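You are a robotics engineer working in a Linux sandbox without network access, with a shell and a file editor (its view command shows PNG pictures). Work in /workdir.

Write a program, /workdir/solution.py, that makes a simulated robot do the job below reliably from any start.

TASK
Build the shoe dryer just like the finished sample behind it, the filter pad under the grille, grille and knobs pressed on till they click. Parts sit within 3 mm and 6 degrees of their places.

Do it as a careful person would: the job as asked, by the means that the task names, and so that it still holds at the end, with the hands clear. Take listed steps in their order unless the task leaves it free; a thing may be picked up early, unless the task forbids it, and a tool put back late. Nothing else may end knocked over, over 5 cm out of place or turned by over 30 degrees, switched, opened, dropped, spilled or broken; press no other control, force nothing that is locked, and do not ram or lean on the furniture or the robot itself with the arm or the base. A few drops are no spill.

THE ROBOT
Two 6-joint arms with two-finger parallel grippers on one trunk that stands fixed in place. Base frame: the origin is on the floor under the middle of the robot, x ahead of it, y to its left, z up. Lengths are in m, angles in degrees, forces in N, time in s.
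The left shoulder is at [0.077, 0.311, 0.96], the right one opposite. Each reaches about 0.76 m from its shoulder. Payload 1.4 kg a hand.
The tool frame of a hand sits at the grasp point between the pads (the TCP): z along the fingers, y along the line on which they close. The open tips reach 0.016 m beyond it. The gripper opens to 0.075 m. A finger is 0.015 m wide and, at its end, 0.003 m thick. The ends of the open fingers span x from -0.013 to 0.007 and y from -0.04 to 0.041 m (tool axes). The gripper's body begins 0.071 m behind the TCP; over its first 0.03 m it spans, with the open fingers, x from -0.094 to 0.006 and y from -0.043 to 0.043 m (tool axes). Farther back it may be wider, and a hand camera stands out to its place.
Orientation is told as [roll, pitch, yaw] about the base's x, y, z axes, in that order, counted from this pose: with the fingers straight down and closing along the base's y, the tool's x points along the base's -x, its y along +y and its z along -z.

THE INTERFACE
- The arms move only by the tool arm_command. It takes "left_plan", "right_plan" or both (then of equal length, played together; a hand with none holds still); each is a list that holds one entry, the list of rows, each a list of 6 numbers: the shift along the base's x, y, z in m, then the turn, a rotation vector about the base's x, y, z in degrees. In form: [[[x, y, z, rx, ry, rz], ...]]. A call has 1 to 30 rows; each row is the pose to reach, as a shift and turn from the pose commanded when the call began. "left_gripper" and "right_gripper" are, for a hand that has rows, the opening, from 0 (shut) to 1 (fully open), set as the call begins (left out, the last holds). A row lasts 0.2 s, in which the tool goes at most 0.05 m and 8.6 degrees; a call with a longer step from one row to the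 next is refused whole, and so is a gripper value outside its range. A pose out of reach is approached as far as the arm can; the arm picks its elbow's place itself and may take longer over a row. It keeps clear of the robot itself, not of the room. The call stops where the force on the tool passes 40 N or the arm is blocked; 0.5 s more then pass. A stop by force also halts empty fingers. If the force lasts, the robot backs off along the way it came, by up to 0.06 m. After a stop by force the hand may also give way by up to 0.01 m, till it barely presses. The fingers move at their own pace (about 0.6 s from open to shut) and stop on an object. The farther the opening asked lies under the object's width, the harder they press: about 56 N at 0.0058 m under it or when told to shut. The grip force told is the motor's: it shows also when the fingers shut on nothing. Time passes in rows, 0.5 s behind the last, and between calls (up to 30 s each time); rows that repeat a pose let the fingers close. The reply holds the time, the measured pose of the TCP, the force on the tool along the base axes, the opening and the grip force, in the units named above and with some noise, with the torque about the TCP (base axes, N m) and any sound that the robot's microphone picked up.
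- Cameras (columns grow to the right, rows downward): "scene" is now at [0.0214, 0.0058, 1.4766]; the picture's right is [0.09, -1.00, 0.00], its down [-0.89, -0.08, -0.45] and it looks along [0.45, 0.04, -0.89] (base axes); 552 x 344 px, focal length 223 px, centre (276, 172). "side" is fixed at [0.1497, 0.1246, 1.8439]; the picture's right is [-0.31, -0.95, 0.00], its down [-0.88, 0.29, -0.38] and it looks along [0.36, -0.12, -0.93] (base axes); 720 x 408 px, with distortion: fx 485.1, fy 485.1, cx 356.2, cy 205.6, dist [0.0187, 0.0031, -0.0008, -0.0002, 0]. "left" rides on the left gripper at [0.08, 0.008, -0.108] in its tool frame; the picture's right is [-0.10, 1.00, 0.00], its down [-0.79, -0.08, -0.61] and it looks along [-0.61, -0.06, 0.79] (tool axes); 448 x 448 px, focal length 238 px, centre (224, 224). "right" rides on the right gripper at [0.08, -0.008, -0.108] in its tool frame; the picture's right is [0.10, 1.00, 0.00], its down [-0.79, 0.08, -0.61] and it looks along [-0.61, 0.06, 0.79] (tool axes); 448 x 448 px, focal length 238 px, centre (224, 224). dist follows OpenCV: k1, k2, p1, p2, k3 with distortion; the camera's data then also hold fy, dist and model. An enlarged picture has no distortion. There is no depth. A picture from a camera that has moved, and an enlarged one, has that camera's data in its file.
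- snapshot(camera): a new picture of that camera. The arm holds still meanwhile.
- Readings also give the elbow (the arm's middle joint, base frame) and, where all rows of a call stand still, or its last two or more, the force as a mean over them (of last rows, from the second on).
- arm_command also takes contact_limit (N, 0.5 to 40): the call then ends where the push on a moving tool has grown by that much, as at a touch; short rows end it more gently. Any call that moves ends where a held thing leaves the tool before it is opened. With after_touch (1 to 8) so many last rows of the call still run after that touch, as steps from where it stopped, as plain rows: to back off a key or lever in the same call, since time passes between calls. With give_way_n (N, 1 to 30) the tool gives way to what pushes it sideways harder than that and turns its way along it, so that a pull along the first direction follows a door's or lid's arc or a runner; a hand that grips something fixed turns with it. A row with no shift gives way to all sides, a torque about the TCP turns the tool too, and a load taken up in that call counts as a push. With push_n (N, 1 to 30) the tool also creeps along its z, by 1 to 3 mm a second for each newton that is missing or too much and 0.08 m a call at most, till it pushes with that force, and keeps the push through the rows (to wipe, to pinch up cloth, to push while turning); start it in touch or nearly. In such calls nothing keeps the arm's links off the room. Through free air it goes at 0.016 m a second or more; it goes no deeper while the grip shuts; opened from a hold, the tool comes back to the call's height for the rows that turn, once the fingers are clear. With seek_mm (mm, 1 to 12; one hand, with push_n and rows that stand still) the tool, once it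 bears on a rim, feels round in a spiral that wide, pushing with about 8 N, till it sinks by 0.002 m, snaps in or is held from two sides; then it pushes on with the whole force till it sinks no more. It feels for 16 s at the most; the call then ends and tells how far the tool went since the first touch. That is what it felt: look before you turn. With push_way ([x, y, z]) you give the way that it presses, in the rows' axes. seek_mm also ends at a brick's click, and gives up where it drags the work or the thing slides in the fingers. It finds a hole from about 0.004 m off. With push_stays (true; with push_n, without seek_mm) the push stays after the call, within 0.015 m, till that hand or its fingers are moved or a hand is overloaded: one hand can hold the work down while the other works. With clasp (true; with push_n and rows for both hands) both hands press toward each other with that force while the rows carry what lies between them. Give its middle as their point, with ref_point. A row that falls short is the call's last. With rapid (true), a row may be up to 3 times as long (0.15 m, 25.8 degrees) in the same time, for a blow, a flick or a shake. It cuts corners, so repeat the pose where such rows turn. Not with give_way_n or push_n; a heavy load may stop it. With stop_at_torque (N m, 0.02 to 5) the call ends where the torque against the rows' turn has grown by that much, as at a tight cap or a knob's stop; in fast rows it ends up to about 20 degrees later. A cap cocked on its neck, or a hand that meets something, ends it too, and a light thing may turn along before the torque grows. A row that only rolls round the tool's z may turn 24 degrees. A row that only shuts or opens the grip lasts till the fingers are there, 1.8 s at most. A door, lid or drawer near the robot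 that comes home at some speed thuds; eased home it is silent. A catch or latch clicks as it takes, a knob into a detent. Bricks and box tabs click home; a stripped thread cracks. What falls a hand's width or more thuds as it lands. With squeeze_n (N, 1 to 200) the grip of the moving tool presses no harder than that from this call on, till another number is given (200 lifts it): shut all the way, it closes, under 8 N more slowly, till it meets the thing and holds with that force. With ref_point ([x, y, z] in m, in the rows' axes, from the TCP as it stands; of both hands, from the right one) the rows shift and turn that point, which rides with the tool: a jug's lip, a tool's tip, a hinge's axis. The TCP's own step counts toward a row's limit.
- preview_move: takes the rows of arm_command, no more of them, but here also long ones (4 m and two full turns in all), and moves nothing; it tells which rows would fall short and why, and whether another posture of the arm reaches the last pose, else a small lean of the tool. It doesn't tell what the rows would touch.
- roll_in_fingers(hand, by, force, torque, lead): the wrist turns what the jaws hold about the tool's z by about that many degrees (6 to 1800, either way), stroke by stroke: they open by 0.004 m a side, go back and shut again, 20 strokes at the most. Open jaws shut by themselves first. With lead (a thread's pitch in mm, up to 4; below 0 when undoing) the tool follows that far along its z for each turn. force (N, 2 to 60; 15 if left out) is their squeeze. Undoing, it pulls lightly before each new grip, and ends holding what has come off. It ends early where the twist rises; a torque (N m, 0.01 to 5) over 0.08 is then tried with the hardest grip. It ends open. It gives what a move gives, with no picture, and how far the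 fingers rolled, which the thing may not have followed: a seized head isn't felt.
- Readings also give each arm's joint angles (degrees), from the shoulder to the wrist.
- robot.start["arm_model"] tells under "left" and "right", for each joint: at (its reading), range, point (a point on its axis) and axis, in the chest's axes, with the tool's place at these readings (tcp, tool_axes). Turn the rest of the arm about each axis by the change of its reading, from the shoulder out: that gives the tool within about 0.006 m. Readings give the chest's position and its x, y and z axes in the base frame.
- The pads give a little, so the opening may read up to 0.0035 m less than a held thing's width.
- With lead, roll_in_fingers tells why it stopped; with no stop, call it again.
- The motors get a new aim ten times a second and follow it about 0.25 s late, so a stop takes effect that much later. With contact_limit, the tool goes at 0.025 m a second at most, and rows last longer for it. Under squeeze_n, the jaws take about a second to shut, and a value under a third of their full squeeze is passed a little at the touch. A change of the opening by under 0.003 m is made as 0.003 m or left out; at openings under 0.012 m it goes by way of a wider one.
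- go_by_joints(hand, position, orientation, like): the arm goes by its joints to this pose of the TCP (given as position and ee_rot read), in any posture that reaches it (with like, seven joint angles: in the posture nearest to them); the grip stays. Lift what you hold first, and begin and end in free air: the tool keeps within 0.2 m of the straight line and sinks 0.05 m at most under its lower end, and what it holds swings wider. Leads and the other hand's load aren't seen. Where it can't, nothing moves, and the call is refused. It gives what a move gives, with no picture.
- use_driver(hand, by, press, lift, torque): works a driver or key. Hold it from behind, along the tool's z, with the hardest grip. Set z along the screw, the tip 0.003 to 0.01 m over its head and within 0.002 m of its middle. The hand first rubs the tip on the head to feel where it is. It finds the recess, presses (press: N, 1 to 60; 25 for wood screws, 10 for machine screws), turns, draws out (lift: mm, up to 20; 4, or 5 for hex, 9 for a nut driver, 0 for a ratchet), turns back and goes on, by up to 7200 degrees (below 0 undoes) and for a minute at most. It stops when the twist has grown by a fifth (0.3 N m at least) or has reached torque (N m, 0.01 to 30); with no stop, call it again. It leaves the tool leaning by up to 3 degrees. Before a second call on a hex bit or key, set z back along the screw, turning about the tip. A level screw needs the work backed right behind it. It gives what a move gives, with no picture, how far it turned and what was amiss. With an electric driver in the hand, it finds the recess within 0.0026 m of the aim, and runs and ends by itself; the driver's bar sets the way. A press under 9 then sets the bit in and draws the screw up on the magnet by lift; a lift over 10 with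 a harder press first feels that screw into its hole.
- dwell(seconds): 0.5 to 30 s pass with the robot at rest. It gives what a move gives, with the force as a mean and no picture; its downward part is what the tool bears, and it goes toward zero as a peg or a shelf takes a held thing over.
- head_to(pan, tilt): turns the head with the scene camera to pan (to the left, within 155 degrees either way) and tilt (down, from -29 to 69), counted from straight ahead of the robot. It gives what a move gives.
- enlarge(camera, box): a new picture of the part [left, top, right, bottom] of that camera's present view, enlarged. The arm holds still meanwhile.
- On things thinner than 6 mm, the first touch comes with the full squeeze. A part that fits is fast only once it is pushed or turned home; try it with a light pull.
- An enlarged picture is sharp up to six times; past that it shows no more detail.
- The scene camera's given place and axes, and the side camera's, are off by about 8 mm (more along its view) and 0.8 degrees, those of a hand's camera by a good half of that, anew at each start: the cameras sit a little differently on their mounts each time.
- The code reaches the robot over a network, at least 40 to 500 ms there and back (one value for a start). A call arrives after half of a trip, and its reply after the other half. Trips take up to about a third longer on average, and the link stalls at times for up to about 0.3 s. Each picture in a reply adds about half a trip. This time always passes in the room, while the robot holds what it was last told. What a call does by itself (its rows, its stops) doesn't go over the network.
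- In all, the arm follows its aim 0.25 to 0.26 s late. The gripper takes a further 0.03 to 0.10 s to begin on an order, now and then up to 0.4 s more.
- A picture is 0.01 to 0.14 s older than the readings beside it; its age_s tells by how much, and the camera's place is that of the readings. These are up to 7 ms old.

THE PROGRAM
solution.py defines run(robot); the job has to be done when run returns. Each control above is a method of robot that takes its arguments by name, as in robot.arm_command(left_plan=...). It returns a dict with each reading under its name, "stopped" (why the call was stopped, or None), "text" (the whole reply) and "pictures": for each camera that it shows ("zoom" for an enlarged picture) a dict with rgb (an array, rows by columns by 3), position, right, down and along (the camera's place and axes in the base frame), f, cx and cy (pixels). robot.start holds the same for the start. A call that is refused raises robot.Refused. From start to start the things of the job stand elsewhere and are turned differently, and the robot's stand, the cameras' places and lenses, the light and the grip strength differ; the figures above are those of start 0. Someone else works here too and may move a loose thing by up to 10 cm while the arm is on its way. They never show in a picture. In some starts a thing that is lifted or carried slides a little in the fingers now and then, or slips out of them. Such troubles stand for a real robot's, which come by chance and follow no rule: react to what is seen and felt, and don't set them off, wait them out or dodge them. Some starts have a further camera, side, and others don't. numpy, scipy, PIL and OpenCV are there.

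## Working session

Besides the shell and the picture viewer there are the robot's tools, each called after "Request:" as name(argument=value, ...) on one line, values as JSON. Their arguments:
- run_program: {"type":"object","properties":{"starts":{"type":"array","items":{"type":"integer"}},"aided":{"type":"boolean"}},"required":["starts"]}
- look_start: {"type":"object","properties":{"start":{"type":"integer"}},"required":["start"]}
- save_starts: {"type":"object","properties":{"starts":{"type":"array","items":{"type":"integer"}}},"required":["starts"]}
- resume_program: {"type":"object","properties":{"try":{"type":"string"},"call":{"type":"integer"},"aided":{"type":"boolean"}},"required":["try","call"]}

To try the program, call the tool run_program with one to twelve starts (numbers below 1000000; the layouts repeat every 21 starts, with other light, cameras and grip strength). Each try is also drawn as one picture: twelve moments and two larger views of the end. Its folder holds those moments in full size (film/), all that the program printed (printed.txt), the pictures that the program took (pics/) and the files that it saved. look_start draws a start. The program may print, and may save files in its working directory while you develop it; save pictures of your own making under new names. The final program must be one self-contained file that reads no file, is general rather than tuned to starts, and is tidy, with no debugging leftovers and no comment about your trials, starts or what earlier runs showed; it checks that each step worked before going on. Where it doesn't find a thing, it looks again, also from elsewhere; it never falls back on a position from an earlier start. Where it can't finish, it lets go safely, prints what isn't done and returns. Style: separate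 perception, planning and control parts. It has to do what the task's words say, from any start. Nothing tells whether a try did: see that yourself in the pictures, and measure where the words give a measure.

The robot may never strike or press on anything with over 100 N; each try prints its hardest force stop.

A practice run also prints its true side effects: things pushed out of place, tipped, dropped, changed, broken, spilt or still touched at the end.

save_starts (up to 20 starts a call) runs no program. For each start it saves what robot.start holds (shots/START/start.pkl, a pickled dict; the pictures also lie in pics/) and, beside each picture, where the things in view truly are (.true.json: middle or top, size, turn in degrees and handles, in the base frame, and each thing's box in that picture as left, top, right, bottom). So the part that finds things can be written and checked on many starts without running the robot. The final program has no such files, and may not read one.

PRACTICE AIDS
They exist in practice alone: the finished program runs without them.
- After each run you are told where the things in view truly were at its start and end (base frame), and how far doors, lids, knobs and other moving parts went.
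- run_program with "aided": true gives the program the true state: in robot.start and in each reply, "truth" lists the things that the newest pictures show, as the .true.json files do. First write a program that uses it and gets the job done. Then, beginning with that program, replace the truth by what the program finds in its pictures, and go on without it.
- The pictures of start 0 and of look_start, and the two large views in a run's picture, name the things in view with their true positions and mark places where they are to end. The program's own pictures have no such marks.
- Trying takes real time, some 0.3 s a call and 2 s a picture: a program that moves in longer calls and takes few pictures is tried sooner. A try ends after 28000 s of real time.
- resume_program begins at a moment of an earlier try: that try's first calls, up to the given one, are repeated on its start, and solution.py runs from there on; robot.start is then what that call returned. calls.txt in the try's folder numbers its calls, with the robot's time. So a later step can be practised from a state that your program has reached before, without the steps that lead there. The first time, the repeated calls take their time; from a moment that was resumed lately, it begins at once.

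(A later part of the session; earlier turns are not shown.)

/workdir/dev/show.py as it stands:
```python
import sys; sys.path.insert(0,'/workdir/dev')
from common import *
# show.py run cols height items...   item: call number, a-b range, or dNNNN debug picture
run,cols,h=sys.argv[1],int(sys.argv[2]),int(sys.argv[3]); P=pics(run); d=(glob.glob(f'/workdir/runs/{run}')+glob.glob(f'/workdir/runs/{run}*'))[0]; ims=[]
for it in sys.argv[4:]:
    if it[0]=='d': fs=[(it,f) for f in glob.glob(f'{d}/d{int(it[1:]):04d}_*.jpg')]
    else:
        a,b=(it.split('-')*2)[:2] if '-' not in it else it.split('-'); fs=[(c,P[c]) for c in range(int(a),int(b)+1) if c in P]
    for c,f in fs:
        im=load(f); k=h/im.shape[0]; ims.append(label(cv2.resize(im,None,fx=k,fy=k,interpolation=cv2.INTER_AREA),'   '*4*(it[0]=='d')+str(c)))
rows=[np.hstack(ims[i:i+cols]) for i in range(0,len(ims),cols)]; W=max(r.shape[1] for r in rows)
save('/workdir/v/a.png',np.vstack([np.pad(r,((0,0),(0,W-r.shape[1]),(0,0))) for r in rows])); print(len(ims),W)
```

```bash
cd /workdir; awk -F'[][]' '$2>=629 && $2<=1150' runs/021_start14/log.txt | cut -c1-210
```

```text
[629] == long duct left seat cost 1.7 w 32 tilt 55>55 from [533.7 282.1 728.7] to [656.1 94.1 758.7] t=948 real=1112
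[632] look 0.88 moved [-2.6 -1.4 0.1 0.1 0.1 0.5] e[-1.6 -0.6 0.1] t0 tool err 
[635] look 0.88 moved [0.2 0.7 -0.7 -0. 0. -0.1] e[-1.3 0.1 -0.6] t0 tool err [1. -0.4 -1.2 -0.2 -0.1 -0.4]
[638] hold 0.79 [-2.1 0.3 0. -0.2 -0.6 0.2] w 0.0313
[642] seat 0.72/0.72 [-4.1 -4.1 53. -0.1 0.5 -0.] dhold [0. 0.1 -0.7 0.4] e[0.3 -0.5 0.] t0
[649] seat 0.72/0.72 [0.9 0.1 24. -0.2 0.1 -0.1] dhold [-0. -0. 0. 0.1] e[0.8 -0.3 0.] t1
[653] seat 0.69/0.68 [0.2 0.9 22.8 -0. 0.2 -0.3] dhold [0. -0. -0. -0.] e[0.3 0.4 0.7] t0
[656] lower 22.8 30:5.3/9N 42:5.6/9N 10:4.3/-0N False [0.5 0.2]
[660] seat 0.70/0.70 [-5. 1. 26.8 0.2 2.4 -0.2] dhold [0.4 -0.1 -0.3 1.8] e[0.7 0.2 -0.3] t2
[664] seat 0.67/0.67 [1.9 1. 24.9 -0.1 0.3 -0.2] dhold [-0.1 0. 0. 0.1] e[0.1 -0.5 -0.1] t0
[669] seat 0.67/0.65 [2.3 1.1 24. -0.1 0.1 -0.1] dhold [-0.1 -0. 0.1 0.2] e[0.3 -0.4 -0.] t1
[674] seat 0.69/0.64 [1.3 -0. 23.9 0. 0.2 -0.1] dhold [-0.1 0. 0. 0.1] e[0.4 0.4 0.9] t1
[677] lower 23.9 32:6.4/8N 44:6.7/9N 12:4.4/-0N False [1.1 0.8]
[681] seat 0.65/0.65 [-7.7 0.8 24.7 1. 3.3 0.2] dhold [0.7 0. -0.6 2.4] e[1. 0.1 -0.4] t3
[687] seat 0.67/0.68 [-2. 0.4 24.6 -0.1 0.4 0.3] dhold [-0.2 -0. 0.1 0.4] e[0.3 -0. 0.6] t0
[691] seat 0.67/0.65 [-1.5 0.5 23.9 -0.1 0.2 0.3] dhold [-0.1 0. 0. 0.2] e[0.6 0. -0.1] t0
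[693] lower 23.9 32:23.8/3N 28:23.8/1N True [1.1 -0.2]
[698] left 0.80 [-0.2 -0.3 0.5 0.2 0.4 0.1] dhold False e[0.1 -0.1 0.5] t0
[703] == long duct right seat cost 2.0 w 32 tilt 55>55 from [481.9 -193.4 728.7] to [662.9 32.5 758.7] t=1034 real=1246
[706] look 0.77 moved [0.6 0.6 1. -0.1 0.5 -1.1] e[0.1 -0.2 1.] t0 tool err 
[709] look 0.82 moved [-0.2 -1.1 0.3 0.1 -0. -0.1] e[-0.2 -1.4 1.4] t0 tool err [-0.9 -1.4 0. 0.2 -0.1 -0.1]
[712] hold 0.86 [-0.6 0.2 -0.4 0. -0.2 0.1] w 0.0311
[716] seat 0.71/0.71 [-3.3 1.9 51.8 0. 0.3 0.1] dhold [-0.2 0. 0. 0.3] e[0.9 -0.4 -0.2] t1
[722] seat 0.66/0.66 [0.8 -0.8 22.4 0.1 0.2 0.] dhold [0. 0. -0. 0.1] e[0.9 -0.3 0.4] t1
[729] seat 0.67/0.66 [1. -1.9 25.7 -0.1 0.1 -0.2] dhold [-0. -0. -0. 0.1] e[0.9 -0.1 0.7] t1
[736] seat 0.64/0.64 [0.8 -0.7 22.8 0. -0.1 -0.1] dhold [-0. 0. 0. -0.] e[1.5 -0. -0.2] t1
[739] lower 22.8 30:6.1/8N 42:6.9/8N 11:4.1/-0N False [0.1 0.7]
[743] seat 0.69/0.70 [-4.7 0.5 33.7 -0.8 1.2 -0.1] dhold [0.7 -0.1 -0.5 1.3] e[0.5 0.1 -0.4] t1
[751] seat 0.67/0.75 [1.2 0.6 36.5 0. -0.2 -0.1] dhold [-10.9 -0.1 -7. -0.2] e[0.8 0.3 13.5] t1
[760] seat 0.64/0.71 [1.3 -0. 15. -0.2 -0.2 0.3] dhold [0.5 -0. -0.3 -0.6] e[0.9 -0.1 13.] t0
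[768] seat 0.82 [0.9 -0.3 21.5 0.2 0.7 0.] dhold [0. 0. -0. 0.5] e[0.5 0.2 12.5] t1
[774] lower 21.5 28:10.8/5N 40:11.4/8N 52:12.5/10N 64:13.0/12N 76:13.7/14N 17:9.6/-1N False [3.7 1.6]
[778] seat 0.72/0.62 [-0.6 -1.3 32.6 -0.7 2.1 -0.4] dhold [1. -0.1 -0.7 2.2] e[0.6 0.2 12.5] t4
[787] seat 0.78 [1.3 -0.4 30.2 0.2 0.1 -0.2] dhold [-0.1 0. 0. 0.7] e[1.3 0.1 12.2] t1
[796] seat 0.81 [0.5 -0.3 23.7 0.3 -0.2 -0.2] dhold [-0.3 0. 0.1 0.3] e[0.2 0. 12.7] t0
[805] seat 0.78 [0.7 -0.3 26.4 0.1 -0.2 -0.1] dhold [-0.4 0.1 0.2 0.1] e[1.3 0.3 12.4] t0
[814] seat 0.77 [0.3 -0.4 26.1 0.2 -0.2 -0.1] dhold [-0.4 0. 0.1 0.1] e[0.9 0.1 13.1] t1
[823] seat 0.80 [-0.1 -0.5 22.6 0. -0.1 -0.3] dhold [-0.2 0. 0.1 0.1] e[0.6 0.2 12.6] t1
[829] lower 22.6 29:10.8/7N 41:11.8/9N 53:12.7/11N 65:13.6/13N 77:14.3/17N 17:10.0/2N False [6.4 1.4]
[833] seat 0.77 [0.7 -0.4 21.7 0.3 1. -0.3] dhold [1.3 0. -1.1 1.1] e[0.8 -0.1 11.7] t1
[841] seat 0.73/0.77 [0.4 -0.4 24.3 -0. -0.2 -0.2] dhold [-0.7 -0. 0.4 -0.1] e[1.1 0.4 12.3] t0
[847] lower 24.3 31:13.0/6N 43:14.4/9N 55:14.8/10N 67:15.5/12N 79:16.3/16N 20:12.1/-1N False [4.4 2.6]
[851] seat 0.69/0.69 [-6.8 -3.2 33.2 -1.1 2. 0.] dhold [0.3 -0. -0.5 1.3] e[1.3 -0.2 12.2] t3
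[860] seat 0.80 [0.8 -0.2 17.6 0.1 0.6 0.1] dhold [-0.3 -0. 0.2 0.3] e[1.4 0.4 12.6] t1
[869] seat 0.75 [0.3 -0.3 24.3 -0.1 0.1 -0.3] dhold [-0.4 0. 0.2 0.2] e[1.2 0.5 12.4] t0
[874] seat 0.73/0.76 [0.1 0.4 24.4 -0.2 -0.1 -0.3] dhold [0. 0. -0. -0.] e[0.8 0.4 12.4] t1
[880] lower 24.4 33:12.9/8N 45:13.6/10N 57:14.6/10N 69:15.2/13N 81:16.0/16N 21:12.1/2N False [5.6 2.4]
[884] seat 0.72/0.72 [-3.4 -1.2 33. -0.8 1.2 -0.1] dhold [0.8 -0.1 -0.8 1.6] e[0.8 0.5 12.] t2
[893] seat 0.75/0.75 [0.5 -0.2 18.2 0.6 0.3 0.2] dhold [0.1 -0. -0.1 0.2] e[0.7 -0.2 12.2] t1
[898] seat 0.71/0.71 [0.6 -0.3 25.3 0.7 0.4 0.2] dhold [-0.5 0. 0.2 -0.1] e[0.9 -0.4 12.3] t1
[902] seat 0.70/0.70 [0.6 -0.3 24.6 0.4 0.1 -0.] dhold [-0.2 0. 0.1 0.1] e[1.5 -0.1 12.6] t1
[908] lower 24.6 33:13.3/7N 45:14.4/9N 57:14.8/10N 69:15.8/14N 81:16.6/16N 22:12.3/0N False [4.9 2.7]
[909] >> Setback: the long duct doesn't go home.
[913] hold 0.64/0.80 [11.6 0. 4.1 -0.2 1.6 -0.] w 0.0311
[923] == long duct right seat cost 2.2 w 32 tilt 60>60 from [461.5 39.8 728.7] to [662.9 32.5 758.7] t=1340 real=1797
[927] look 0.72 moved [-0.8 2.5 0.8 -0.5 0.6 -0.6] e[-0.5 0.6 0.8] t0 tool err 
[930] look 0.74 moved [-0.2 0.2 -0.7 0. 0.1 1.4] e[-0.6 0.8 0.1] t0 tool err [0.4 0.8 -0. -0.1 0.2 1.5]
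[933] hold 0.84 [0. 0.1 -1.3 0.1 -0. -0.2] w 0.0311
[937] seat 0.68/0.67 [-0.5 1.3 50.6 0.1 0.3 0.] dhold [-0.4 0.1 0.4 0.1] e[1.7 -1.1 -0.4] t0
[942] seat 0.75/0.75 [-1.6 0.4 24.6 -0.2 0.4 0.2] dhold [-0.1 -0. 0.2 0.2] e[1.7 0.3 -0.4] t1
[950] seat 0.75 [2.2 -0.3 26.1 0.1 -0.4 -0.1] dhold [0. 0. 0. -0.1] e[1.6 0.3 -0.9] t1
[955] seat 0.74/0.73 [1. -0.6 25.6 -0. -0.1 -0.2] dhold [-0. -0. 0. 0.1] e[1.7 1.1 -0.4] t1
[958] lower 25.6 35:8.4/6N 47:9.5/7N 16:6.0/1N False [4.1 0.2]
[962] seat 0.66/0.67 [-10.6 -4.6 29.3 -1.3 4.7 -0.2] dhold [0.7 -0. -1.1 4.1] e[1.7 0.7 -1.] t5
[969] seat 0.68/0.69 [0.9 0.4 26.1 0.2 0.5 -0.1] dhold [-0.4 0. 0.5 0.6] e[0.3 1.9 0.1] t0
[972] lower 26.1 35:8.7/6N 47:9.4/7N 15:8.1/-0N False [5.2 1.3]
[976] seat 0.71/0.70 [-14.8 -4.4 26.8 -1.5 7.1 -0.4] dhold [0.9 -0.1 -1.2 6.] e[0.3 1.2 -0.7] t7
[981] seat 0.68/0.69 [-1.6 0.1 26.2 -0. 0.5 0.] dhold [-0.6 0.1 0.6 0.7] e[-0.1 1.8 -0.8] t0
[984] lower 26.2 35:10.1/5N 47:10.9/6N 17:10.3/-2N False [7.1 2.2]
[988] seat 0.67/0.66 [-16.3 -6.3 25.7 -1.6 6.7 -0.3] dhold [0.7 -0.1 -1. 5.3] e[0.3 2.3 -0.8] t7
[988] >> Setback: the long duct has shifted too far in the fingers.
[992] hold 0.98 [0.1 0. -0.3 -0.1 0.6 -0.1] w 0.0311
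[1003] == long duct right seat cost 2.6 w 32 tilt -15>75 from [521.7 9.8 740.7] to [662.9 32.5 758.7] t=1451 real=1940
[1007] look 0.99 moved [0.3 2.7 1.5 -0.2 0.9 0.1] e[0.3 1. 2.3] t90 tool err 
[1010] look 0.97 moved [1.6 -1.6 1.2 -0.5 -0.6 -0.2] e[2. -0.4 2.5] t90 tool err [2.2 -0.7 0.2 -0.3 -0.7 -0.1]
[1013] hold 0.94 [0.9 0.3 -0.6 -0.2 0.4 0.9] w 0.0313
[1018] seat 0.70/0.70 [-2. 0.7 48.9 -0.4 0.4 -0.2] dhold [-0.8 0. 0.7 -0.3] e[2.3 -0.1 -0.1] t1
[1025] seat 0.70/0.71 [-0.2 -1.5 24.2 -0.3 0.1 0.] dhold [-0.1 -0. 0.1 0.1] e[1.8 0.5 0.2] t0
[1032] seat 0.71/0.72 [0.8 -0.6 25.2 -0.2 -0.2 0.] dhold [0.1 -0. -0. -0.1] e[1.4 0.3 0.2] t1
[1035] lower 25.2 34:8.7/6N 46:8.7/7N 15:10.2/-2N False [6.1 1.9]
[1039] seat 0.76 [-10.3 -4.9 22.7 -1.5 5.3 -0.] dhold [1.2 -0.2 -1.2 4.5] e[0.8 0.6 -0.6] t6
[1046] seat 0.65/0.65 [-0.6 1.7 24.9 0. 0.8 0.] dhold [-0.5 0.1 0.3 0.6] e[0.1 1.3 -0.1] t1
[1046] >> Setback: the long duct has shifted too far in the fingers.
[1050] hold 0.93 [0.7 -0.1 -0.6 -0. 0.2 0.] w 0.0311
[1064] identify long duct 0.93 at [462.6 44.2 741.1] tilt 90 e[-0.3 -0. 0.4] t90 1s
[1065] == long duct right seat cost 2.7 w 32 tilt -35>55 from [520.4 10.3 740.7] to [662.9 32.5 758.7] t=1559 real=2066
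[1069] look 1.00 moved [-0.2 1. 2.7 -0.1 1.2 -0.] e[-0.5 1.1 4.2] t90 tool err 
[1073] look 0.94 moved [1.1 -1.6 0.1 -0.7 -0.6 -0.2] e[0.7 -0.3 3.2] t90 tool err [0.8 -1.3 -1.3 -0.4 -0.8 -0.1]
[1076] hold 0.94 [1.1 0.3 -0. -0.5 0.4 0.7] w 0.0313
[1081] seat 0.68/0.68 [-2.8 1.2 51.5 -0.1 0.6 -0.1] dhold [-0.5 -0. 0.6 0.5] e[0.8 0. -0.5] t0
[1088] seat 0.66/0.66 [-0.2 -1.1 24.6 -0.2 0.4 -0.2] dhold [-0.2 -0. 0.1 0.4] e[1.1 -0.1 0.6] t1
[1096] seat 0.67/0.68 [0.1 -0.6 25.5 -0.1 0.1 0.] dhold [-0.1 -0. 0.1 0.1] e[1. 0.2 0.5] t1
[1099] lower 25.5 35:8.5/7N 47:9.5/8N 16:6.7/-1N False [3.3 1.3]
[1103] seat 0.67/0.70 [-7.1 -3.9 28.4 -1.8 3.7 0.4] dhold [0.4 -0.1 -0.5 3.1] e[1. -0. 0.2] t5
[1111] seat 0.66/0.71 [1.6 -0.8 25.4 -0.2 1. 0.1] dhold [-0.8 0.2 0.3 1.3] e[1.6 0.1 0.3] t1
[1119] seat 0.65/0.70 [1.2 -0.5 25.8 -0.1 0.6 0.] dhold [-0.4 0. 0.2 0.6] e[1.7 0.3 0.8] t1
[1122] lower 25.8 35:8.4/7N 47:9.0/8N 16:7.7/-0N False [4.8 0.4]
[1126] seat 0.63/0.69 [-11.1 -5. 23.8 -1.8 5.8 -0.2] dhold [2.3 -0.2 -1.9 4.4] e[0.4 -0.2 -0.5] t6
[1133] seat 0.70/0.71 [-1.3 -0.9 26.1 -0.2 -0.1 -0.] dhold [-0.1 0. 0.1 0.1] e[0.4 0. 0.1] t0
[1135] lower 26.1 35:26.7/4N 32:26.5/2N True [1.1 0.7]
[1140] left 0.86 [0.2 0.7 -0.1 -0.2 0.9 -0.2] dhold False e[1.2 0.6 -0.2] t0
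[1146] == shoe nozzle left seat cost 2.1 w 34 tilt 55>55 from [564.5 162.3 728.7] to [656.1 94.1 878.7] t=1672 real=2209
[1149] look 0.80 moved [-0.6 -1.9 0.1 0.2 0.1 0.4] e[-0.3 -1.7 -0.] t0 tool err 
```

```bash
cd /workdir; cat src/c_edges.py; sed -n 1,400p src/d_finding.py
```

```text
# ======================================================================================================
# Perception: fitting a shape's edges to a picture
# ======================================================================================================


def camera_pose(picture):
    return pose(np.array([picture["right"], picture["down"], picture["along"]]).T, picture["position"])


def intrinsics(f, centre):
    return np.array([[f, 0, centre[0]], [0, f, centre[1]], [0, 0, 1]])


def project(camera, f, centre, points):
    p = apply(inv(camera), points)
    return p[..., :2] / np.maximum(p[..., 2:], 1e-3) * f + centre


class View:
    """A picture, with the pose T that its camera is believed to have had."""

    def __init__(self, rgb, f, centre, T, colours=COLOURS, shown=None):
        self.rgb, self.f, self.centre, self.T, self.colours = rgb, f, np.asarray(centre), T, colours
        self.shown = np.ones(rgb.shape[:2], np.uint8) if shown is None else shown
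        self.size = np.array(rgb.shape[1::-1])
        self.image = cv2.GaussianBlur(rgb.astype(np.float32), (0, 0), 0.8)
        self.cache = {}

    def facing(self, point, radius, size):
        """The part of the view within the radius round a point, as a camera aimed at that point would see it."""
        way = point - self.T[:3, 3]
        T = moved(self.T, np.r_[0, 0, 0, turn_between(self.T[:3, 2], way)])
        f, centre = size / 2 * norm(way) / radius, np.full(2, (size - 1) / 2)
        source = intrinsics(self.f, self.centre) @ self.T[:3, :3].T @ T[:3, :3] @ inv(intrinsics(f, centre))
        image = cv2.GaussianBlur(self.rgb, (0, 0), 0.4 * self.f / f) if self.f > 1.5 * f else self.rgb
        flags = cv2.INTER_LINEAR | cv2.WARP_INVERSE_MAP
        rgb = cv2.warpPerspective(image, source, (size, size), flags=flags, borderMode=cv2.BORDER_REPLICATE)
        shown = cv2.warpPerspective(self.shown, source, (size, size), flags=flags)
        return View(rgb, f, centre, T, self.colours, shown)

    def pixels(self, points, T=np.eye(4)):
        return project(inv(T) @ self.T, self.f, self.centre, points)

    def rays(self, pixels):
        flat = (np.asarray(pixels, float) - self.centre) / self.f
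        return np.concatenate([flat, np.ones(flat.shape[:-1] + (1,))], -1) @ self.T[:3, :3].T

    def on_level(self, pixels, z):
        """Where the pixels' rays meet the level plane at height z."""
        rays = self.rays(pixels)
        return self.T[:3, 3] + rays * (z - self.T[2, 3]) / np.minimum(rays[..., 2:], -1e-3)

    def holds(self, pixels, border=4):
        return ((pixels > border) & (pixels < self.size - 1 - border)).all(-1)


def likeness(view, colour):
    """For each pixel, from 0 to 1, how well it matches a colour."""
    if colour not in view.cache:
        hue, saturation, value = cv2.split(cv2.cvtColor(view.image / 255, cv2.COLOR_RGB2HSV))
        saturation *= value / (value + 0.02)
        match = 0
        for (h0, h1), (s0, s1), (v0, v1) in view.colours[colour]:
            beyond = [(abs((hue - (h0 + h1) / 2 + 180) % 360 - 180) - (h1 - h0) / 2) / 6 - (h1 - h0 == 360),
                      (s0 - saturation) / 0.14 - (s0 == 0), (saturation - s1) / 0.14 - (s1 == 1),
                      (v0 - value) / 0.1 - (v0 == 0), (value - v1) / 0.14 - (v1 == 1)]
            match = np.maximum(match, np.clip(0.5 - np.maximum.reduce(beyond), 0, 1))
        view.cache[colour] = match.astype(np.float32)
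    return view.cache[colour]


def silhouette(view, things):
    """Mask of the pixels that (shape, pose) pairs cover."""
    mask = np.zeros(view.rgb.shape[:2], np.uint8)
    for shape, T in things:
        for solid in shape.solids:
            if apply(inv(view.T) @ T, solid)[:, 2].min() > 0.005:
                corners = np.clip(view.pixels(solid, T), -2e4, 2e4)
                cv2.fillConvexPoly(mask, cv2.convexHull((corners * 16).astype(np.int32)), 1, shift=4)
    return mask


def grown(mask, by):
    disc = cv2.getStructuringElement(cv2.MORPH_ELLIPSE, (2 * abs(by) + 1,) * 2)
    return (cv2.dilate if by > 0 else cv2.erode)(mask, disc)


def lookup(image, pixels):
    x, y = pixels[..., 0].astype(np.float32), pixels[..., 1].astype(np.float32)
    return cv2.remap(image, x, y, cv2.INTER_LINEAR, borderMode=cv2.BORDER_REPLICATE)


def hidden(points, eye, shape):
    """Which points a shape hides from the eye, all in the shape's frame."""
    way, length = unit(eye - points), norm(eye - points)
    out = np.zeros(len(points), bool)
    along = ((shape.middle - points) * way).sum(1, keepdims=True)
    near = np.flatnonzero(norm(points + along * way - shape.middle) < shape.radius)
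    for planes in shape.planes if len(near) else ():
        height = points[near] @ planes[:, :3].T + planes[:, 3] + 5e-5
        slope = way[near] @ planes[:, :3].T
        t = -height / np.where(abs(slope) < 1e-9, 1e-9, slope)
        enter, leave = np.where(slope <= -1e-9, t, -9).max(1), np.where(slope > -1e-9, t, 9).min(1)
        out[near] |= np.maximum(enter, 6e-4) < np.minimum(leave, length[near])
    if len(shape.pits):
        at_rim = points[:, :2] - way[:, :2] * points[:, 2:] / np.maximum(way[:, 2:], 1e-3)
        within = [(abs(p[:, None] - shape.pits[:, 2:]) < shape.pits[:, :2] / 2).all(2) for p in (at_rim, points[:, :2])]
        out &= ~((within[0] & within[1]).any(1) & (points[:, 2] < 0))
    return out


@dataclass
class EdgePoints:
    points: np.ndarray    # in the shape's frame
    pixels: np.ndarray
    normals: np.ndarray   # in the picture: into a marking, out of an outline
    outline: np.ndarray
    marking: np.ndarray


def edge_points(shape, T, view, others=(), gap=5, most=500, vents=True):
    """Points along those edges of a shape that the view shows; `others` are (shape, pose) pairs in the way."""
    eye, roles = (inv(T) @ view.T)[:3, 3], shape.roles
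    facing = np.einsum("ekj,ej->ek", shape.normals, unit(eye - shape.ends[:, 0]))
    outline = (facing.prod(1) < 0) & (roles != RIDGE)
    crease = (facing.min(1) > 0.25 * np.isin(roles, (RIDGE, VENT))) & (roles != SMOOTH) & (vents | (roles != VENT))
    edges = np.flatnonzero(outline | crease)
    ahead = (apply(inv(view.T) @ T, shape.ends[edges])[..., 2] > 0.01).all(1)
    ends = view.pixels(shape.ends[edges], T)
    length = np.minimum(norm(ends[:, 1] - ends[:, 0]), 3000) * ahead
    total = np.r_[0, np.cumsum(length)]
    at = np.arange(gap / 2, total[-1], gap)
    k = np.searchsorted(total, at) - 1
    edges, share = edges[k], ((at - total[k]) / length[k])[:, None]
    points = shape.ends[edges, 0] * (1 - share) + shape.ends[edges, 1] * share
    keep = np.flatnonzero(view.holds(view.pixels(points, T)))
    keep = keep[::1 + len(keep) // most]
    keep = keep[~hidden(points[keep], eye, shape)]
    for other, where in others:
        X = inv(where) @ T
        keep = keep[~hidden(apply(X, points[keep]), apply(X, eye[None])[0], other)]
    edges, points = edges[keep], points[keep]
    pixels = view.pixels(points, T)
    tangent = unit(view.pixels(points + 1e-4 * unit(shape.ends[edges, 1] - shape.ends[edges, 0]), T) - pixels)
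    normals = np.c_[tangent[:, 1], -tangent[:, 0]]
    outward = view.pixels(points + 1e-4 * shape.normals[edges].sum(1), T) - pixels
    normals[outline[edges] & ((outward * normals).sum(1) < 0)] *= -1
    return EdgePoints(points, pixels, normals, outline[edges], roles[edges] >= DARK)


def find_edges(view, seen, reach, colour=None):
    """For each edge point: how far along its normal the likeliest edge lies, and how clear it is (0 to 1)."""
    steps = np.arange(-np.ceil(2 * reach) - 3, np.ceil(2 * reach) + 4)
    line = seen.pixels[:, None] + steps[:, None] * seen.normals[:, None]
    aside = 1.5 * seen.normals[:, None, ::-1] * [-1, 1]
    profile = sum(lookup(view.image, line + k * aside) for k in (-1, 0, 1)) / 3
    change = profile[:, 2:] - profile[:, :-2]
    slope = norm(change)
    slope[seen.marking[:, None] & (change.sum(2) > 0)] = 0
    peaks = np.zeros_like(slope)
    peaks[:, 1:-1] = slope[:, 1:-1] * ((slope[:, 1:-1] >= slope[:, 2:]) & (slope[:, 1:-1] > slope[:, :-2]))
    strength = np.maximum(peaks * 14 / np.sqrt(norm(profile[:, 1:-1]) + 60) - 5, 0)
    clear = np.minimum(strength / 25, 1)
    merit = np.sqrt(strength) * np.exp(-0.5 * (steps[1:-1] / reach) ** 2)
    if colour:
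        inside = lookup(likeness(view, colour), line[:, 1:-1] - 2.5 * seen.normals[:, None])
        fitting = np.where(seen.marking[:, None], 1, 0.15 + 0.85 * inside)
        merit, clear = merit * fitting, clear * fitting
    i, k = np.arange(len(merit)), merit.argmax(1).clip(1, merit.shape[1] - 2)
    a, b, c = slope[i, k - 1], slope[i, k], slope[i, k + 1]
    return steps[k + 1] + np.clip(0.5 * (a - c) / np.minimum(a - 2 * b + c, -1e-6), -0.5, 0.5), clear[i, k]


def edge_jacobian(view, T, points, normals):
    """Pixels that each point moves along its normal for a twist of the shape in its own frame."""
    M = inv(view.T) @ T
    p = apply(M, points)
    pull = np.c_[normals, -(normals * p[:, :2] / p[:, 2:]).sum(1)] * view.f / p[:, 2:] @ M[:3, :3]
    return np.c_[pull, np.cross(points, pull)]


@dataclass
class Fit:
    T: np.ndarray
    quality: float = 0.0   # share of the edge points that lie on an edge of the picture
    count: int = 0
    information: np.ndarray = field(default_factory=lambda: np.zeros((6, 6)))


def fit_shape(shape, guess, sigma, views, others=(), colour=None, start=None, reaches=(6, 4, 3, 2, 1.5)):
    """The pose near the guess (standard deviations sigma, in the shape's frame) that fits the views best."""
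    T = guess if start is None else start
    prior = np.diag(1 / np.asarray(sigma) ** 2) if np.ndim(sigma) == 1 else inv(sigma)
    result = Fit(T)
    for reach in reaches:
        matches = []
        for view in views:
            # Each vent looks like the next, so they only count once the rest has come close.
            close = reach <= max(2, 1.2 * MM * view.f / norm(T[:3, 3] - view.T[:3, 3]))
            seen = edge_points(shape, T, view, others, vents=close)
            if len(seen.points) >= 5:
                offset, clear = find_edges(view, seen, reach, colour)
                matches.append((view, seen, seen.pixels + offset[:, None] * seen.normals, clear))
        if not matches:
            return Fit(T)
        for softness in (0.8, 0.6, 0.45):
            information, pull, hits = np.zeros((6, 6)), -prior @ untwist(inv(guess) @ T), []
            for view, seen, targets, clear in matches:
                miss = ((targets - view.pixels(seen.points, T)) * seen.normals).sum(1)
                J = edge_jacobian(view, T, seen.points, seen.normals)
                weight = clear / (1 + (miss / (reach * softness)) ** 2) ** 2 / 4
                information += J.T @ (J * weight[:, None])
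                pull += J.T @ (weight * miss)
                hits.append(np.minimum(3 * clear, 1) * (abs(miss) < 1.3))
            T = T @ twist(np.linalg.solve(prior + information, pull))
        hits = np.concatenate(hits)
        result = Fit(T, float(hits.mean()), len(hits), information)
    return result


# ======================================================================================================
# Perception: finding things
# ======================================================================================================


def middle_of(shape, T):
    return T[:3, :3] @ shape.middle + T[:3, 3]


def edge_layers(view):
    """Eight maps of how clear an edge of each direction is, smeared so that a near miss still counts."""
    dx, dy = cv2.Sobel(view.image, -1, 1, 0) / 8, cv2.Sobel(view.image, -1, 0, 1) / 8
    xx, xy, yy = (dx * dx).sum(2), (dx * dy).sum(2), (dy * dy).sum(2)
    size = np.sqrt(xx + yy) * 14 / np.sqrt(norm(view.image) + 60)
    clear, angle = size / (size + 10), 0.5 * np.arctan2(2 * xy, xx - yy)
    layers = [grown(clear * np.cos(angle - k * np.pi / 8) ** 8, 1) for k in range(8)]
    return [np.where(view.shown, cv2.GaussianBlur(layer, (0, 0), 0.9), 0.25) for layer in layers]


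def scan(kind, poses, view, reach, others=(), level=True, best=3):
    """Slides each pose by up to `reach` across the view and returns the likeliest results.

    With `level` the poses keep their height, else their distance from the camera.
    """
    shape, eye = kind.shape, view.T[:3, 3]
    middles = np.array([middle_of(shape, T) for T in poses])
    middle = middles.mean(0)
    distance, pixel = norm(middle - eye), np.clip(shape.radius / 32, 0.7 * MM, 2 * MM)
    radius = shape.radius * distance / max(distance - shape.radius, distance / 2) + 6 * pixel
    radius += norm(np.cross(middles - middle, unit(middle - eye))).max()
    window = view.facing(middle, radius + reach, int(2 * (radius + reach) / pixel))
    span = int(reach / pixel) + 1
    colour = np.where(window.shown, likeness(window, kind.colour), 0.4)
    layers = np.pad(np.array(edge_layers(window) + [colour], np.float32), ((0, 0), (span, span), (span, span)), "edge")
    slid = np.lib.stride_tricks.sliding_window_view(layers, (2 * span + 1,) * 2, axis=(1, 2))

    def mean(layer, pixels):
        x, y = np.clip(pixels.round().astype(int), 0, window.size - 1).T
        return slid[layer, y, x].mean(0) if len(x) else 0

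    results = []
    for T, here in zip(poses, middles):
        seen = edge_points(shape, T, window, others, gap=4, most=150)
        if len(seen.points) < 8:
            continue
        rim, outward = seen.pixels[seen.outline], seen.normals[seen.outline]
        direction = np.round(np.arctan2(seen.normals[:, 1], seen.normals[:, 0]) * 8 / np.pi).astype(int) % 8
        score = mean(direction, seen.pixels) + 0.5 * mean(8, rim - 3 * outward) - 0.35 * mean(8, rim + 3 * outward)
        y, x = np.unravel_index(score.argmax(), score.shape)
        pixels = window.pixels(here[None]) + [x - span, y - span]
        there = window.on_level(pixels, here[2]) if level else eye + unit(window.rays(pixels)) * norm(here - eye)
        results.append((score.max(), shift(*there[0] - here) @ T))
    return [T for _, T in sorted(results, key=lambda result: -result[0])[:best]]


def bare_pixels(shape, T, view, others):
    """Masks of a shape's silhouette, and of what the other things leave visible of it."""
    own = silhouette(view, [(shape, T)])
    nearer = [(s, X) for s, X in others if hidden(apply(inv(X) @ T, shape.skin), (inv(X) @ view.T)[:3, 3], s).any()]
    bare = own & view.shown & ~grown(silhouette(view, [thing for thing in nearer if thing[0] is not BASE]), 1)
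    for _, X in (thing for thing in nearer if thing[0] is BASE):
        above = apply(inv(X) @ T, shape.points)
        if abs(above[:, :2].mean(0) / BASE.high[:2]).max() < 1:
            above[:, 2] = np.maximum(above[:, 2], -0.003)
            bare &= cv2.fillConvexPoly(np.zeros_like(own), cv2.convexHull(view.pixels(above, X).astype(np.int32)), 1)
        else:
            bare &= ~silhouette(view, [(BASE, X)])
    return own, bare


def window_on(shape, T, view):
    return view.facing(middle_of(shape, T), 1.25 * shape.radius + 5 * MM, 128)


def visible_share(shape, T, view, others):
    own, bare = bare_pixels(shape, T, window_on(shape, T, view), others)
    return bare.sum() / max(own.sum(), 1)


def colour_agreement(kind, T, view, others=()):
    """From 0 to 1: the part's colour should fill its silhouette and end at its outline."""
    window = window_on(kind.shape, T, view)
    own, bare = bare_pixels(kind.shape, T, window, others)
    inside = (grown(own, -2) & bare) > 0
    around = (grown(own, 6) & ~grown(own, 2) & window.shown & ~grown(silhouette(window, others), 1)) > 0
    colour = likeness(window, kind.colour)
    if inside.sum() <= 0.12 * own.sum():
        return 0.0
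    return float(colour[inside].mean() * (1 - (colour[around].mean() if around.any() else 0)))


@dataclass
class Finding:
    kind: Kind
    T: np.ndarray
    score: float = 0.0
    fit: Fit = None


def own_axes(T, sigma):
    """Covariance in the frame T of errors whose standard deviations are given along the outer frame's axes."""
    turn = np.kron(np.eye(2), T[:3, :3])
    return turn.T @ np.diag(sigma ** 2) @ turn


def reaches_for(view, T, slack):
    """How far to look for edges, round by round, when they may be off by the length `slack`."""
    pixels = slack * view.f / norm(T[:3, 3] - view.T[:3, 3])
    return [r for r in (20, 14, 9, 6) if r < pixels] + [4, 3, 2, 1.5]


def locate(kind, poses, view, reach, sigma, others=(), level=True, best=3):
    """The pose that the view bears out best, starting from rough poses; sigma is along the world's axes."""
    found = Finding(kind, poses[0])
    starts = scan(kind, poses, view, reach, others, level, best)
    if kind is SHOE and level and len(poses) > 1:
        starts += [T @ SHOE_REVERSED for T in starts[:1]]
    for T in [*starts, poses[0]]:
        reaches = reaches_for(view, T, max(4 * MM, kind.shape.radius / 12))
        fit = fit_shape(kind.shape, T, own_axes(T, sigma), [view], others, kind.colour, reaches=reaches)
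        score = (fit.quality + colour_agreement(kind, fit.T, view, others)) / 2
        if score > found.score:
            found = Finding(kind, fit.T, score, fit)
    return found


def resting_poses(kind, rest, pixel, level, view):
    """A part lying in one way on a level top, seen at a pixel, in all its directions."""
    height = level + middle_of(kind.shape, rest)[2]
    x, y, _ = view.on_level([pixel], height)[0]
    same = np.sum((rest @ kind.twins @ inv(rest))[:, 2, 2] > 0.99)
    return shift(x, y, level) @ rot(2, np.arange(0, 360 / same - 1, 15) * DEG) @ rest


def seeds(view, colour, free, scale, most):
    """The middles of the patches of a colour within the mask `free`, which the caller may shrink meanwhile."""
    taken = np.zeros_like(free)
    for _ in range(most):
        density = cv2.blur(likeness(view, colour) * (free & ~taken), (scale, scale))
        _, peak, _, pixel = cv2.minMaxLoc(cv2.blur(density, (scale, scale)))
        if peak < 0.3:
            return
        cv2.circle(taken, pixel, int(1.3 * scale), 1, -1)
        yield pixel


def level_mask(view, T, w, d, z, x=0, y=0):
    """Mask of a level rectangle, given in mm in the frame T."""
    corners = apply(T, rect(w, d, z, x, y) * MM)
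    outline = np.concatenate([np.linspace(a, b, 20) for a, b in zip(corners, np.roll(corners, 1, axis=0))])
    outline = outline[apply(inv(view.T), outline)[:, 2] > 0.03]
    mask = np.zeros_like(view.shown)
    if len(outline):
        cv2.fillConvexPoly(mask, cv2.convexHull(view.pixels(outline).astype(np.int32)), 1)
    return mask & view.shown


def pixel_scale(view, length, level):
    return max(int(length * view.f / norm(view.on_level([view.size / 2], level)[0] - view.T[:3, 3])), 2)


ON_A_TOP = spread([6, 6, 1], [0.5, 0.5, 10])
USUAL_HEIGHT = 0.78   # of the base's top on a work bench; the search starts there


def find_base(view, others):
    """The empty base: a white box with six dark openings, with its front toward the robot."""
    best = Finding(DRYER_BASE, None)
    free = level_mask(view, np.eye(4), 2000, 2000, USUAL_HEIGHT / MM) & ~silhouette(view, others)
    for pixel in seeds(view, "white", free, pixel_scale(view, 0.07, USUAL_HEIGHT), 40):
        for level in USUAL_HEIGHT + np.array([0, -0.07, 0.07]):
            x, y, _ = view.on_level([pixel], level)[0]
            if np.hypot(x, y) < 0.95 and best.score < 0.7:
                poses = shift(x, y, level) @ rot(2, np.arctan2(y, x) + np.arange(-138, -40, 8) * DEG)
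                finding = locate(DRYER_BASE, poses, view, 0.1, spread(40, [1.5, 1.5, 6]), others, best=2)
                best = max(best, finding, key=lambda f: f.score)
    return best


def find_sample(view, base, others):
    """The sample's base: a white box like the empty one, on a plinth behind it."""
    best = Finding(SAMPLE_BASE, None)
    free = level_mask(view, base, 900, 450, 50, y=350) & ~silhouette(view, [*others, (BASE, base)])
    for pixel in seeds(view, "white", free, pixel_scale(view, 0.04, base[2, 3]), 12):
        for level in base[2, 3] + np.arange(0.02, 0.11, 0.02) if best.score < 0.68 else ():
            poses = pose(base[:3, :3], view.on_level([pixel], level)[0]) @ rot(2, np.array([0, -5, 5]) * DEG)
            finding = locate(SAMPLE_BASE, poses, view, 0.12, spread(20, [0.3, 0.3, 4]), others, best=1)
            best = max(best, finding, key=lambda f: f.score)
    return best


def read_sample(view, sample, others):
    """The seats that the sample shows filled, in the order to fill them: low and front before high and back."""

    def seat(kind, spot, height, under=None, turn=0):
        return Seat(kind, shift(*np.r_[spot, height] * MM) @ rot(2, turn * DEG), under)

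    def likelihood(seats):
        return sum(locate(s.kind, [sample @ s.place], view, 2 * MM, spread(1.5, 0.5), [*others, (BASE, sample)]
                          + [(t.kind.shape, sample @ t.place) for t in seats if t is not s], best=1).score for s in seats)

    def columns(spot):
        for duct in DUCTS:
            below, height = seat(duct, spot, -SOCKET_DEPTH), duct.shape.high[2] / MM - SOCKET_DEPTH - SPIGOT
            for nozzle, turn in ((MITTEN, 0), (SHOE, 0), (SHOE, 180)):
                yield [below, seat(nozzle, spot, height, below, turn)]

    pad = seat(PAD, WELL, -SOCKET_DEPTH)
    knobs = max(([seat(kind, pin, 1) for kind, pin in zip(order, PINS)]
                 for order in itertools.permutations((HEAT_KNOB, TIMER_KNOB))), key=likelihood)
    uprights = [max(columns(spot), key=likelihood) for spot in DUCT_SOCKETS]
    seats = [pad, seat(GRILLE, WELL, 0, pad), *knobs, seat(CEDAR, SLOT, -SOCKET_DEPTH)]
    for duct in (SHORT_DUCT, LONG_DUCT):
        seats += [column[k] for k in (0, 1) for column in uprights if column[0].kind is duct]
    return seats


def find_parts(view, wanted, free, base, known):
    """Finds parts of the wanted kinds where the mask `free` allows. `known` holds (shape, pose) pairs."""
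    found, free = [], free.copy()
    table, on_base = base[2, 3] - BASE_HEIGHT * MM, silhouette(view, [(BASE, base)])
    for colour in COLOURS:
        kinds = [kind for kind in dict.fromkeys(wanted) if kind.colour == colour]
        needed, good = sum(kind in kinds for kind in wanted), 0
        for pixel in seeds(view, colour, free, pixel_scale(view, 0.014, table), 3 * needed + 10 if kinds else 0):
            others = known + [(f.kind.shape, f.T) for f in found]
            best = Finding(None, None)
            levels = (table, base[2, 3]) if on_base[pixel[::-1]] else (table,)
            for fallen, level in itertools.product((False, True), levels):
                for kind in kinds if best.score < 0.8 else ():
                    for rest in kind.rests[1:] if fallen else kind.rests[:1]:
                        poses = resting_poses(kind, rest, pixel, level, view)
                        finding = locate(kind, poses, view, kind.shape.radius * 0.8 + 5 * MM, ON_A_TOP, others)
                        over_base = is_over(base, middle_of(kind.shape, finding.T))
                        finding.score -= 0.08 * fallen + 0.1 * over_base + (over_base == (level == table))
                        best = max(best, finding, key=lambda f: f.score)
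            if best.score > 0.58:
                found.append(best)
                free &= ~grown(silhouette(view, [(best.kind.shape, best.T)]), 2)
                good += best.score > 0.75
            if good >= needed:
                break
    found.sort(key=lambda f: -f.score)
    return [f for k, f in enumerate(found) if sum(g.kind is f.kind for g in found[:k]) < wanted.count(f.kind)]


def largest_patch(view, colour, free):
    """The middle of the largest patch of a colour within the mask `free`; None if there are only specks."""
    mask = grown(grown((likeness(view, colour) > 0.4).astype(np.uint8) & free, -1), 3)
    _, _, stats, middles = cv2.connectedComponentsWithStats(mask)
    areas = stats[1:, cv2.CC_STAT_AREA]
    return middles[1 + areas.argmax()] if areas.max(initial=0) > 150 else None


def right_way_up(kind, T, views, others):
    """T, or T turned over if the light and dark spots on the part's faces speak for that."""
    def brightness(view, spots, T):
        return np.log(lookup(view.image, view.pixels(spots * MM, T)[None]).sum(-1) + 15).mean()

    def evidence(view, T):
        return sum(brightness(view, light, T) - brightness(view, dark, T) + head_start
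                   for side, light, dark, head_start in kind.faces
                   if side * unit((inv(T) @ view.T)[:3, 3] - kind.shape.middle)[2] > 0.3)

    findings = [(view, locate(kind, [T], view, 0.005, spread(2, 0.7), others, best=1)) for view in views]
    doubt = sum(f.score ** 2 * (evidence(view, f.T @ kind.flip) - evidence(view, f.T)) for view, f in findings)
    return T @ kind.flip if doubt > 0 else T


def identify(kind, point, above, near, base, others):
    """However a part lies near a point: what the view from above suggests is put to the test in the near view."""
    shape, table = kind.shape, base[2, 3] - BASE_HEIGHT * MM
    pixel, reach = above.pixels(point[None])[0], 0.8 * shape.radius + 5 * MM

    def tested(T, sigma, levels, handicap):
        ray = middle_of(shape, T) - above.T[:3, 3]
        poses = [shift(*ray * (level - shape.lowest(T)) / ray[2]) @ T for level in levels]
        T = locate(kind, poses, near, 0.008, sigma, others, level=len(levels) == 1, best=1).T
        T = fit_shape(shape, T, own_axes(T, sigma), [near, above], others, kind.colour, reaches=(6, 4, 3)).T
        findings = [locate(kind, [T], view, 0.003, spread(1.5, 0.7), others, best=1) for view in (near, above)]
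        low, high = sorted(finding.score for finding in findings)
        return Finding(kind, findings[0].T, 0.4 * low + 0.6 * high - handicap)

    found = []
    for level, rest in itertools.product((table, base[2, 3]), kind.rests):
        poses = resting_poses(kind, rest, pixel, level, above)
        if level == table or is_over(base, middle_of(shape, poses[0]), 0.02):
            T = locate(kind, poses, above, reach, ON_A_TOP, others).T
            found.append(tested(T, ON_A_TOP, [level], 0.03 * (rest is not kind.rests[0])))
    if max(finding.score for finding in found) < 0.82:
        poses = np.concatenate([resting_poses(kind, lean, pixel, table + 0.02, above) for lean in kind.leans])
        for T in scan(kind, poses, above, reach, others, best=14):
            T = locate(kind, [T], above, 0.003, spread([12, 12, 20], 7), others, best=1).T
            found.append(tested(T, spread(5, 7), table + np.arange(0, 0.075, 0.007), 0.06))
    best = max(found, key=lambda finding: finding.score)
    return Finding(kind, right_way_up(kind, best.T, [near, above], others), best.score)


def best_fit(kind, guesses, covariance, views, others, slack):
    """The best of the fits from each guess, as seen in the first view."""
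    best = Finding(kind, guesses[0])
    for T in guesses:
        fit = fit_shape(kind.shape, T, covariance, views, others, kind.colour, reaches=reaches_for(views[0], T, slack))
        score = 0.7 * fit.quality + 0.3 * colour_agreement(kind, fit.T, views[0], others)
        best = max(best, Finding(kind, fit.T, score, fit), key=lambda f: f.score)
    return best


def find_held(kind, tool, hold, views, others, turns=(0,)):
    """A part in the fingers. It may have slid between them, or turned upright by one of `turns` (degrees)."""
    def doubt(slide, swing):
        lever = adjoint(inv(hold) @ shift(z=PINCH))
        return lever @ np.diag(spread([slide, 1, slide], [0.8, swing, 0.8 + 5 * (len(turns) > 1)]) ** 2) @ lever.T

    T = tool @ hold
    best = best_fit(kind, [T], doubt(2, 2), views, others, 0.003)
    if best.score < 0.75 or len(turns) > 1:
        pinch = tool @ shift(z=PINCH)
        swung = [moved(pinch, np.r_[0, 0, 0, 0, 0, turn * DEG]) @ rot(1, swing * DEG) @ inv(pinch) @ T
                 for turn in turns for swing in range(-28, 29, 7)]
        starts = scan(kind, swung, views[0], 0.014, others, level=False)
        wide = best_fit(kind, starts, doubt(5, 6) + np.diag(spread(0, 3 * (len(turns) > 1)) ** 2), views, others, 0.004) if starts else best
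        best = wide if wide.score > best.score + 0.06 else best
    return best if best.score > 0.45 else None


def find_standing(kind, T, views, others):
    """A part that should be seated at T, but may have stuck on the way or tilted."""
    best = best_fit(kind, [T], spread(1.2, 1.5), views, others, 0.003)
    if best.score < 0.75:
        tilts = [np.eye(4)] + [rot(axis, angle * DEG) for axis in (0, 1) for angle in (-20, -10, 10, 20)]
        guesses = [shift(z=share * kind.entry) @ T @ tilt for share in (0.3, 0.65, 1) for tilt in tilts]
        starts = scan(kind, guesses, views[0], 0.008, others)
        wide = best_fit(kind, starts or [T], spread(3, 5), views, others, 0.004)
        best = wide if wide.score > best.score + 0.1 else best
    return best if best.score > 0.45 else None
```

```bash
cd /workdir; python3 dev/show.py 021_start14 2 330 d743 d751 d768 d1133; awk -F'[][]' '$2>=165 && $2<=348' runs/021_start14/log.txt | cut -c1-170
```

```text
4 1720
[165] == heat knob left seat cost 2.2 w 28 tilt 50>50 from [517.3 352.8 728.7] to [591.4 -44.1 779.7] t=281 real=311
[168] look 0.96 moved [0. -0.8 -1.2 0.1 0.3 -0.1] e[0.3 0.1 -1.2] t0 tool err 
[171] look 0.61 moved [1.5 -1. -1.1 0.3 1.1 0.1] e[2. -1. -2.3] t0 tool err [2.2 -1.1 -1.2 0. 1.1 -0.1]
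[174] hold 0.71/0.79 [0.5 -0.1 0.1 0. 1.6 -0.1] w 0.0263
[178] seat 0.82 [-0.4 5.7 41.4 -2.1 -1.7 -0.2] dhold [0.6 0.3 -1.9 -3.] e[0.7 -1. 0.4] t3
[186] seat 0.71/0.72 [-1. -0.5 16. 1.9 1.9 -0.3] dhold [0.3 -1. 0.6 2.8] e[0.6 -1.8 -1.] t0
[190] seat 0.74/0.74 [-1.4 -2. 15.4 -0.1 -0.4 -0.4] dhold [-0.3 0. 0.3 -0.5] e[0.8 -2. -0.6] t3
[198] seat 0.71/0.73 [-0.2 -0.4 13.4 0.4 0.5 -0.5] dhold [0.2 -0. -0. 0.5] e[0.1 -1.5 -0.6] t2
[204] !! ['heard: snap'] None
[205] lower 13.4 20:13.2/4N 32:13.5/7N 44:14.1/12N 56:15.0/15N 68:15.8/20N 80:18.0/11N 22:15.3/-4N True [18.2 -10.7]
[210] left 0.30/0.63 [8.3 5.3 2.8 1. 0.4 4.] dhold False e[-10.3 14.1 2.8] t0
[213] == timer knob right seat cost 1.7 w 28 tilt 30>30 from [541. -395.9 728.7] to [615.5 -102.5 779.7] t=351 real=402
[216] look 0.95 moved [-1.8 -0.2 -0.2 -0.1 0.5 0.4] e[-1.3 -0.2 -0.2] t0 tool err 
[219] look 0.89 moved [-0.3 -0.4 0.2 -0. 0.2 0.1] e[-1.5 -0.6 -0.1] t0 tool err [-0.8 0.4 -0. -0.1 0.1 -0.]
[222] hold 0.90 [1.1 0.3 -0.2 -0. 0.6 0.] w 0.0268
[226] seat 0.87 [0. -1.2 44.9 -0.1 -0.6 -0.7] dhold [0.3 -0. -0.5 -0.] e[0.6 1.1 -0.1] t1
[231] seat 0.86 [0.5 0.4 16.4 -0.2 -0.4 -0.7] dhold [0.1 -0.1 -0.3 -0.2] e[0.2 0.7 0.4] t0
[236] !! ['heard: snap'] None
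[237] lower 16.4 26:16.2/4N 38:16.8/10N 50:17.8/12N 62:18.9/16N 74:20.8/19N 27:17.2/2N True [-0.5 0.2]
[242] left 0.86 [-0.2 0.1 0.6 -0.6 0.3 -0.2] dhold False e[-0.4 0.5 0.6] t0
[247] == cedar block right seat cost 2.0 w 16 tilt 35>35 from [551.5 -323.3 728.7] to [604.8 -5.1 758.7] t=398 real=457
[250] look 0.97 moved [-1.2 0.3 -0. 0.1 -0.2 0.6] e[-0.4 -0.3 0.5] t0 tool err 
[253] look 0.95 moved [-0.3 -1.5 0.1 -0.5 0.7 -0.5] e[-0.4 -1.6 0.6] t0 tool err [0.2 -0.7 -0.9 -0.7 0.8 -0.6]
[256] hold 0.85 [1.8 0.2 -0.6 -0.1 0.8 -0.3] w 0.0148
[260] seat 0.93 [-2.4 3. 53.3 0.4 -0.3 0.1] dhold [0.3 -0.1 -0.3 -0.1] e[0.8 -0.3 -0.2] t1
[269] seat 0.93 [1.5 -0.3 25.8 -0.4 0.2 0.1] dhold [0.1 0.1 -0.2 0.2] e[0.8 -0.3 0.3] t1
[278] seat 0.86 [-0. 0.1 20.9 0.7 0.1 0.6] dhold [-0.5 0.2 0.8 -0.3] e[1.2 0.6 0.4] t1
[282] seat 0.94 [-0.3 -1.8 25.5 -0.3 0.1 -0.5] dhold [0.5 -0.2 -0.8 0.3] e[-0.1 0.2 0.] t1
[289] seat 0.91 [0.2 -0.3 23.2 -0.3 -0.3 -0.3] dhold [-0.3 0.1 0.3 -0.3] e[1.3 0.6 0.7] t1
[292] lower 23.2 30:5.1/7N 42:5.8/11N 10:1.5/-1N False [2.1 0.3]
[296] seat 0.94 [0.7 1.4 38.8 -0.3 -0.2 -0.2] dhold [0. -0.1 -0.1 0.2] e[0.8 0.4 0.3] t1
[303] seat 0.90 [-0.1 1.5 21.8 -0.3 0.2 0.1] dhold [-0.2 0.1 0.3 -0.2] e[1.3 0.5 0.3] t1
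[307] seat 0.91 [0.3 0.4 24.2 0. 0.2 0.2] dhold [0.4 -0.1 -0.6 0.2] e[0.6 0.3 0.7] t1
[313] seat 0.92 [1.4 0.7 25.8 0.2 0.1 0.1] dhold [0.1 -0. -0.1 0.] e[0.6 0.4 0.3] t1
[316] lower 25.8 35:8.0/11N 47:8.8/13N 15:6.7/2N False [-0.9 -0.1]
[320] seat 0.92 [-1.3 -1.7 32.7 -0.4 1.1 0.1] dhold [-0. -0. -0.1 0.9] e[0.4 0.3 0.2] t0
[328] seat 0.89 [0.2 -2.6 21.4 -0.2 -0.2 -0.4] dhold [-0.5 0.1 0.7 -0.2] e[1.3 0.3 -0.1] t1
[335] seat 0.91 [-2.2 -0. 25.6 0.2 0.2 0.1] dhold [0.5 -0.1 -0.7 0.4] e[0.1 -0.2 0.1] t1
[338] lower 25.6 35:7.8/10N 47:27.2/6N 33:26.4/2N True [2.9 0.1]
[343] left 0.77 [0. 1.2 0.7 1.1 -0.4 0.9] dhold False e[-0.9 0.6 1.2] t0
[348] == short duct right seat cost 2.3 w 32 tilt 45>45 from [473.1 -24.5 728.7] to [669.7 -29.2 758.7] t=525 real=594
```

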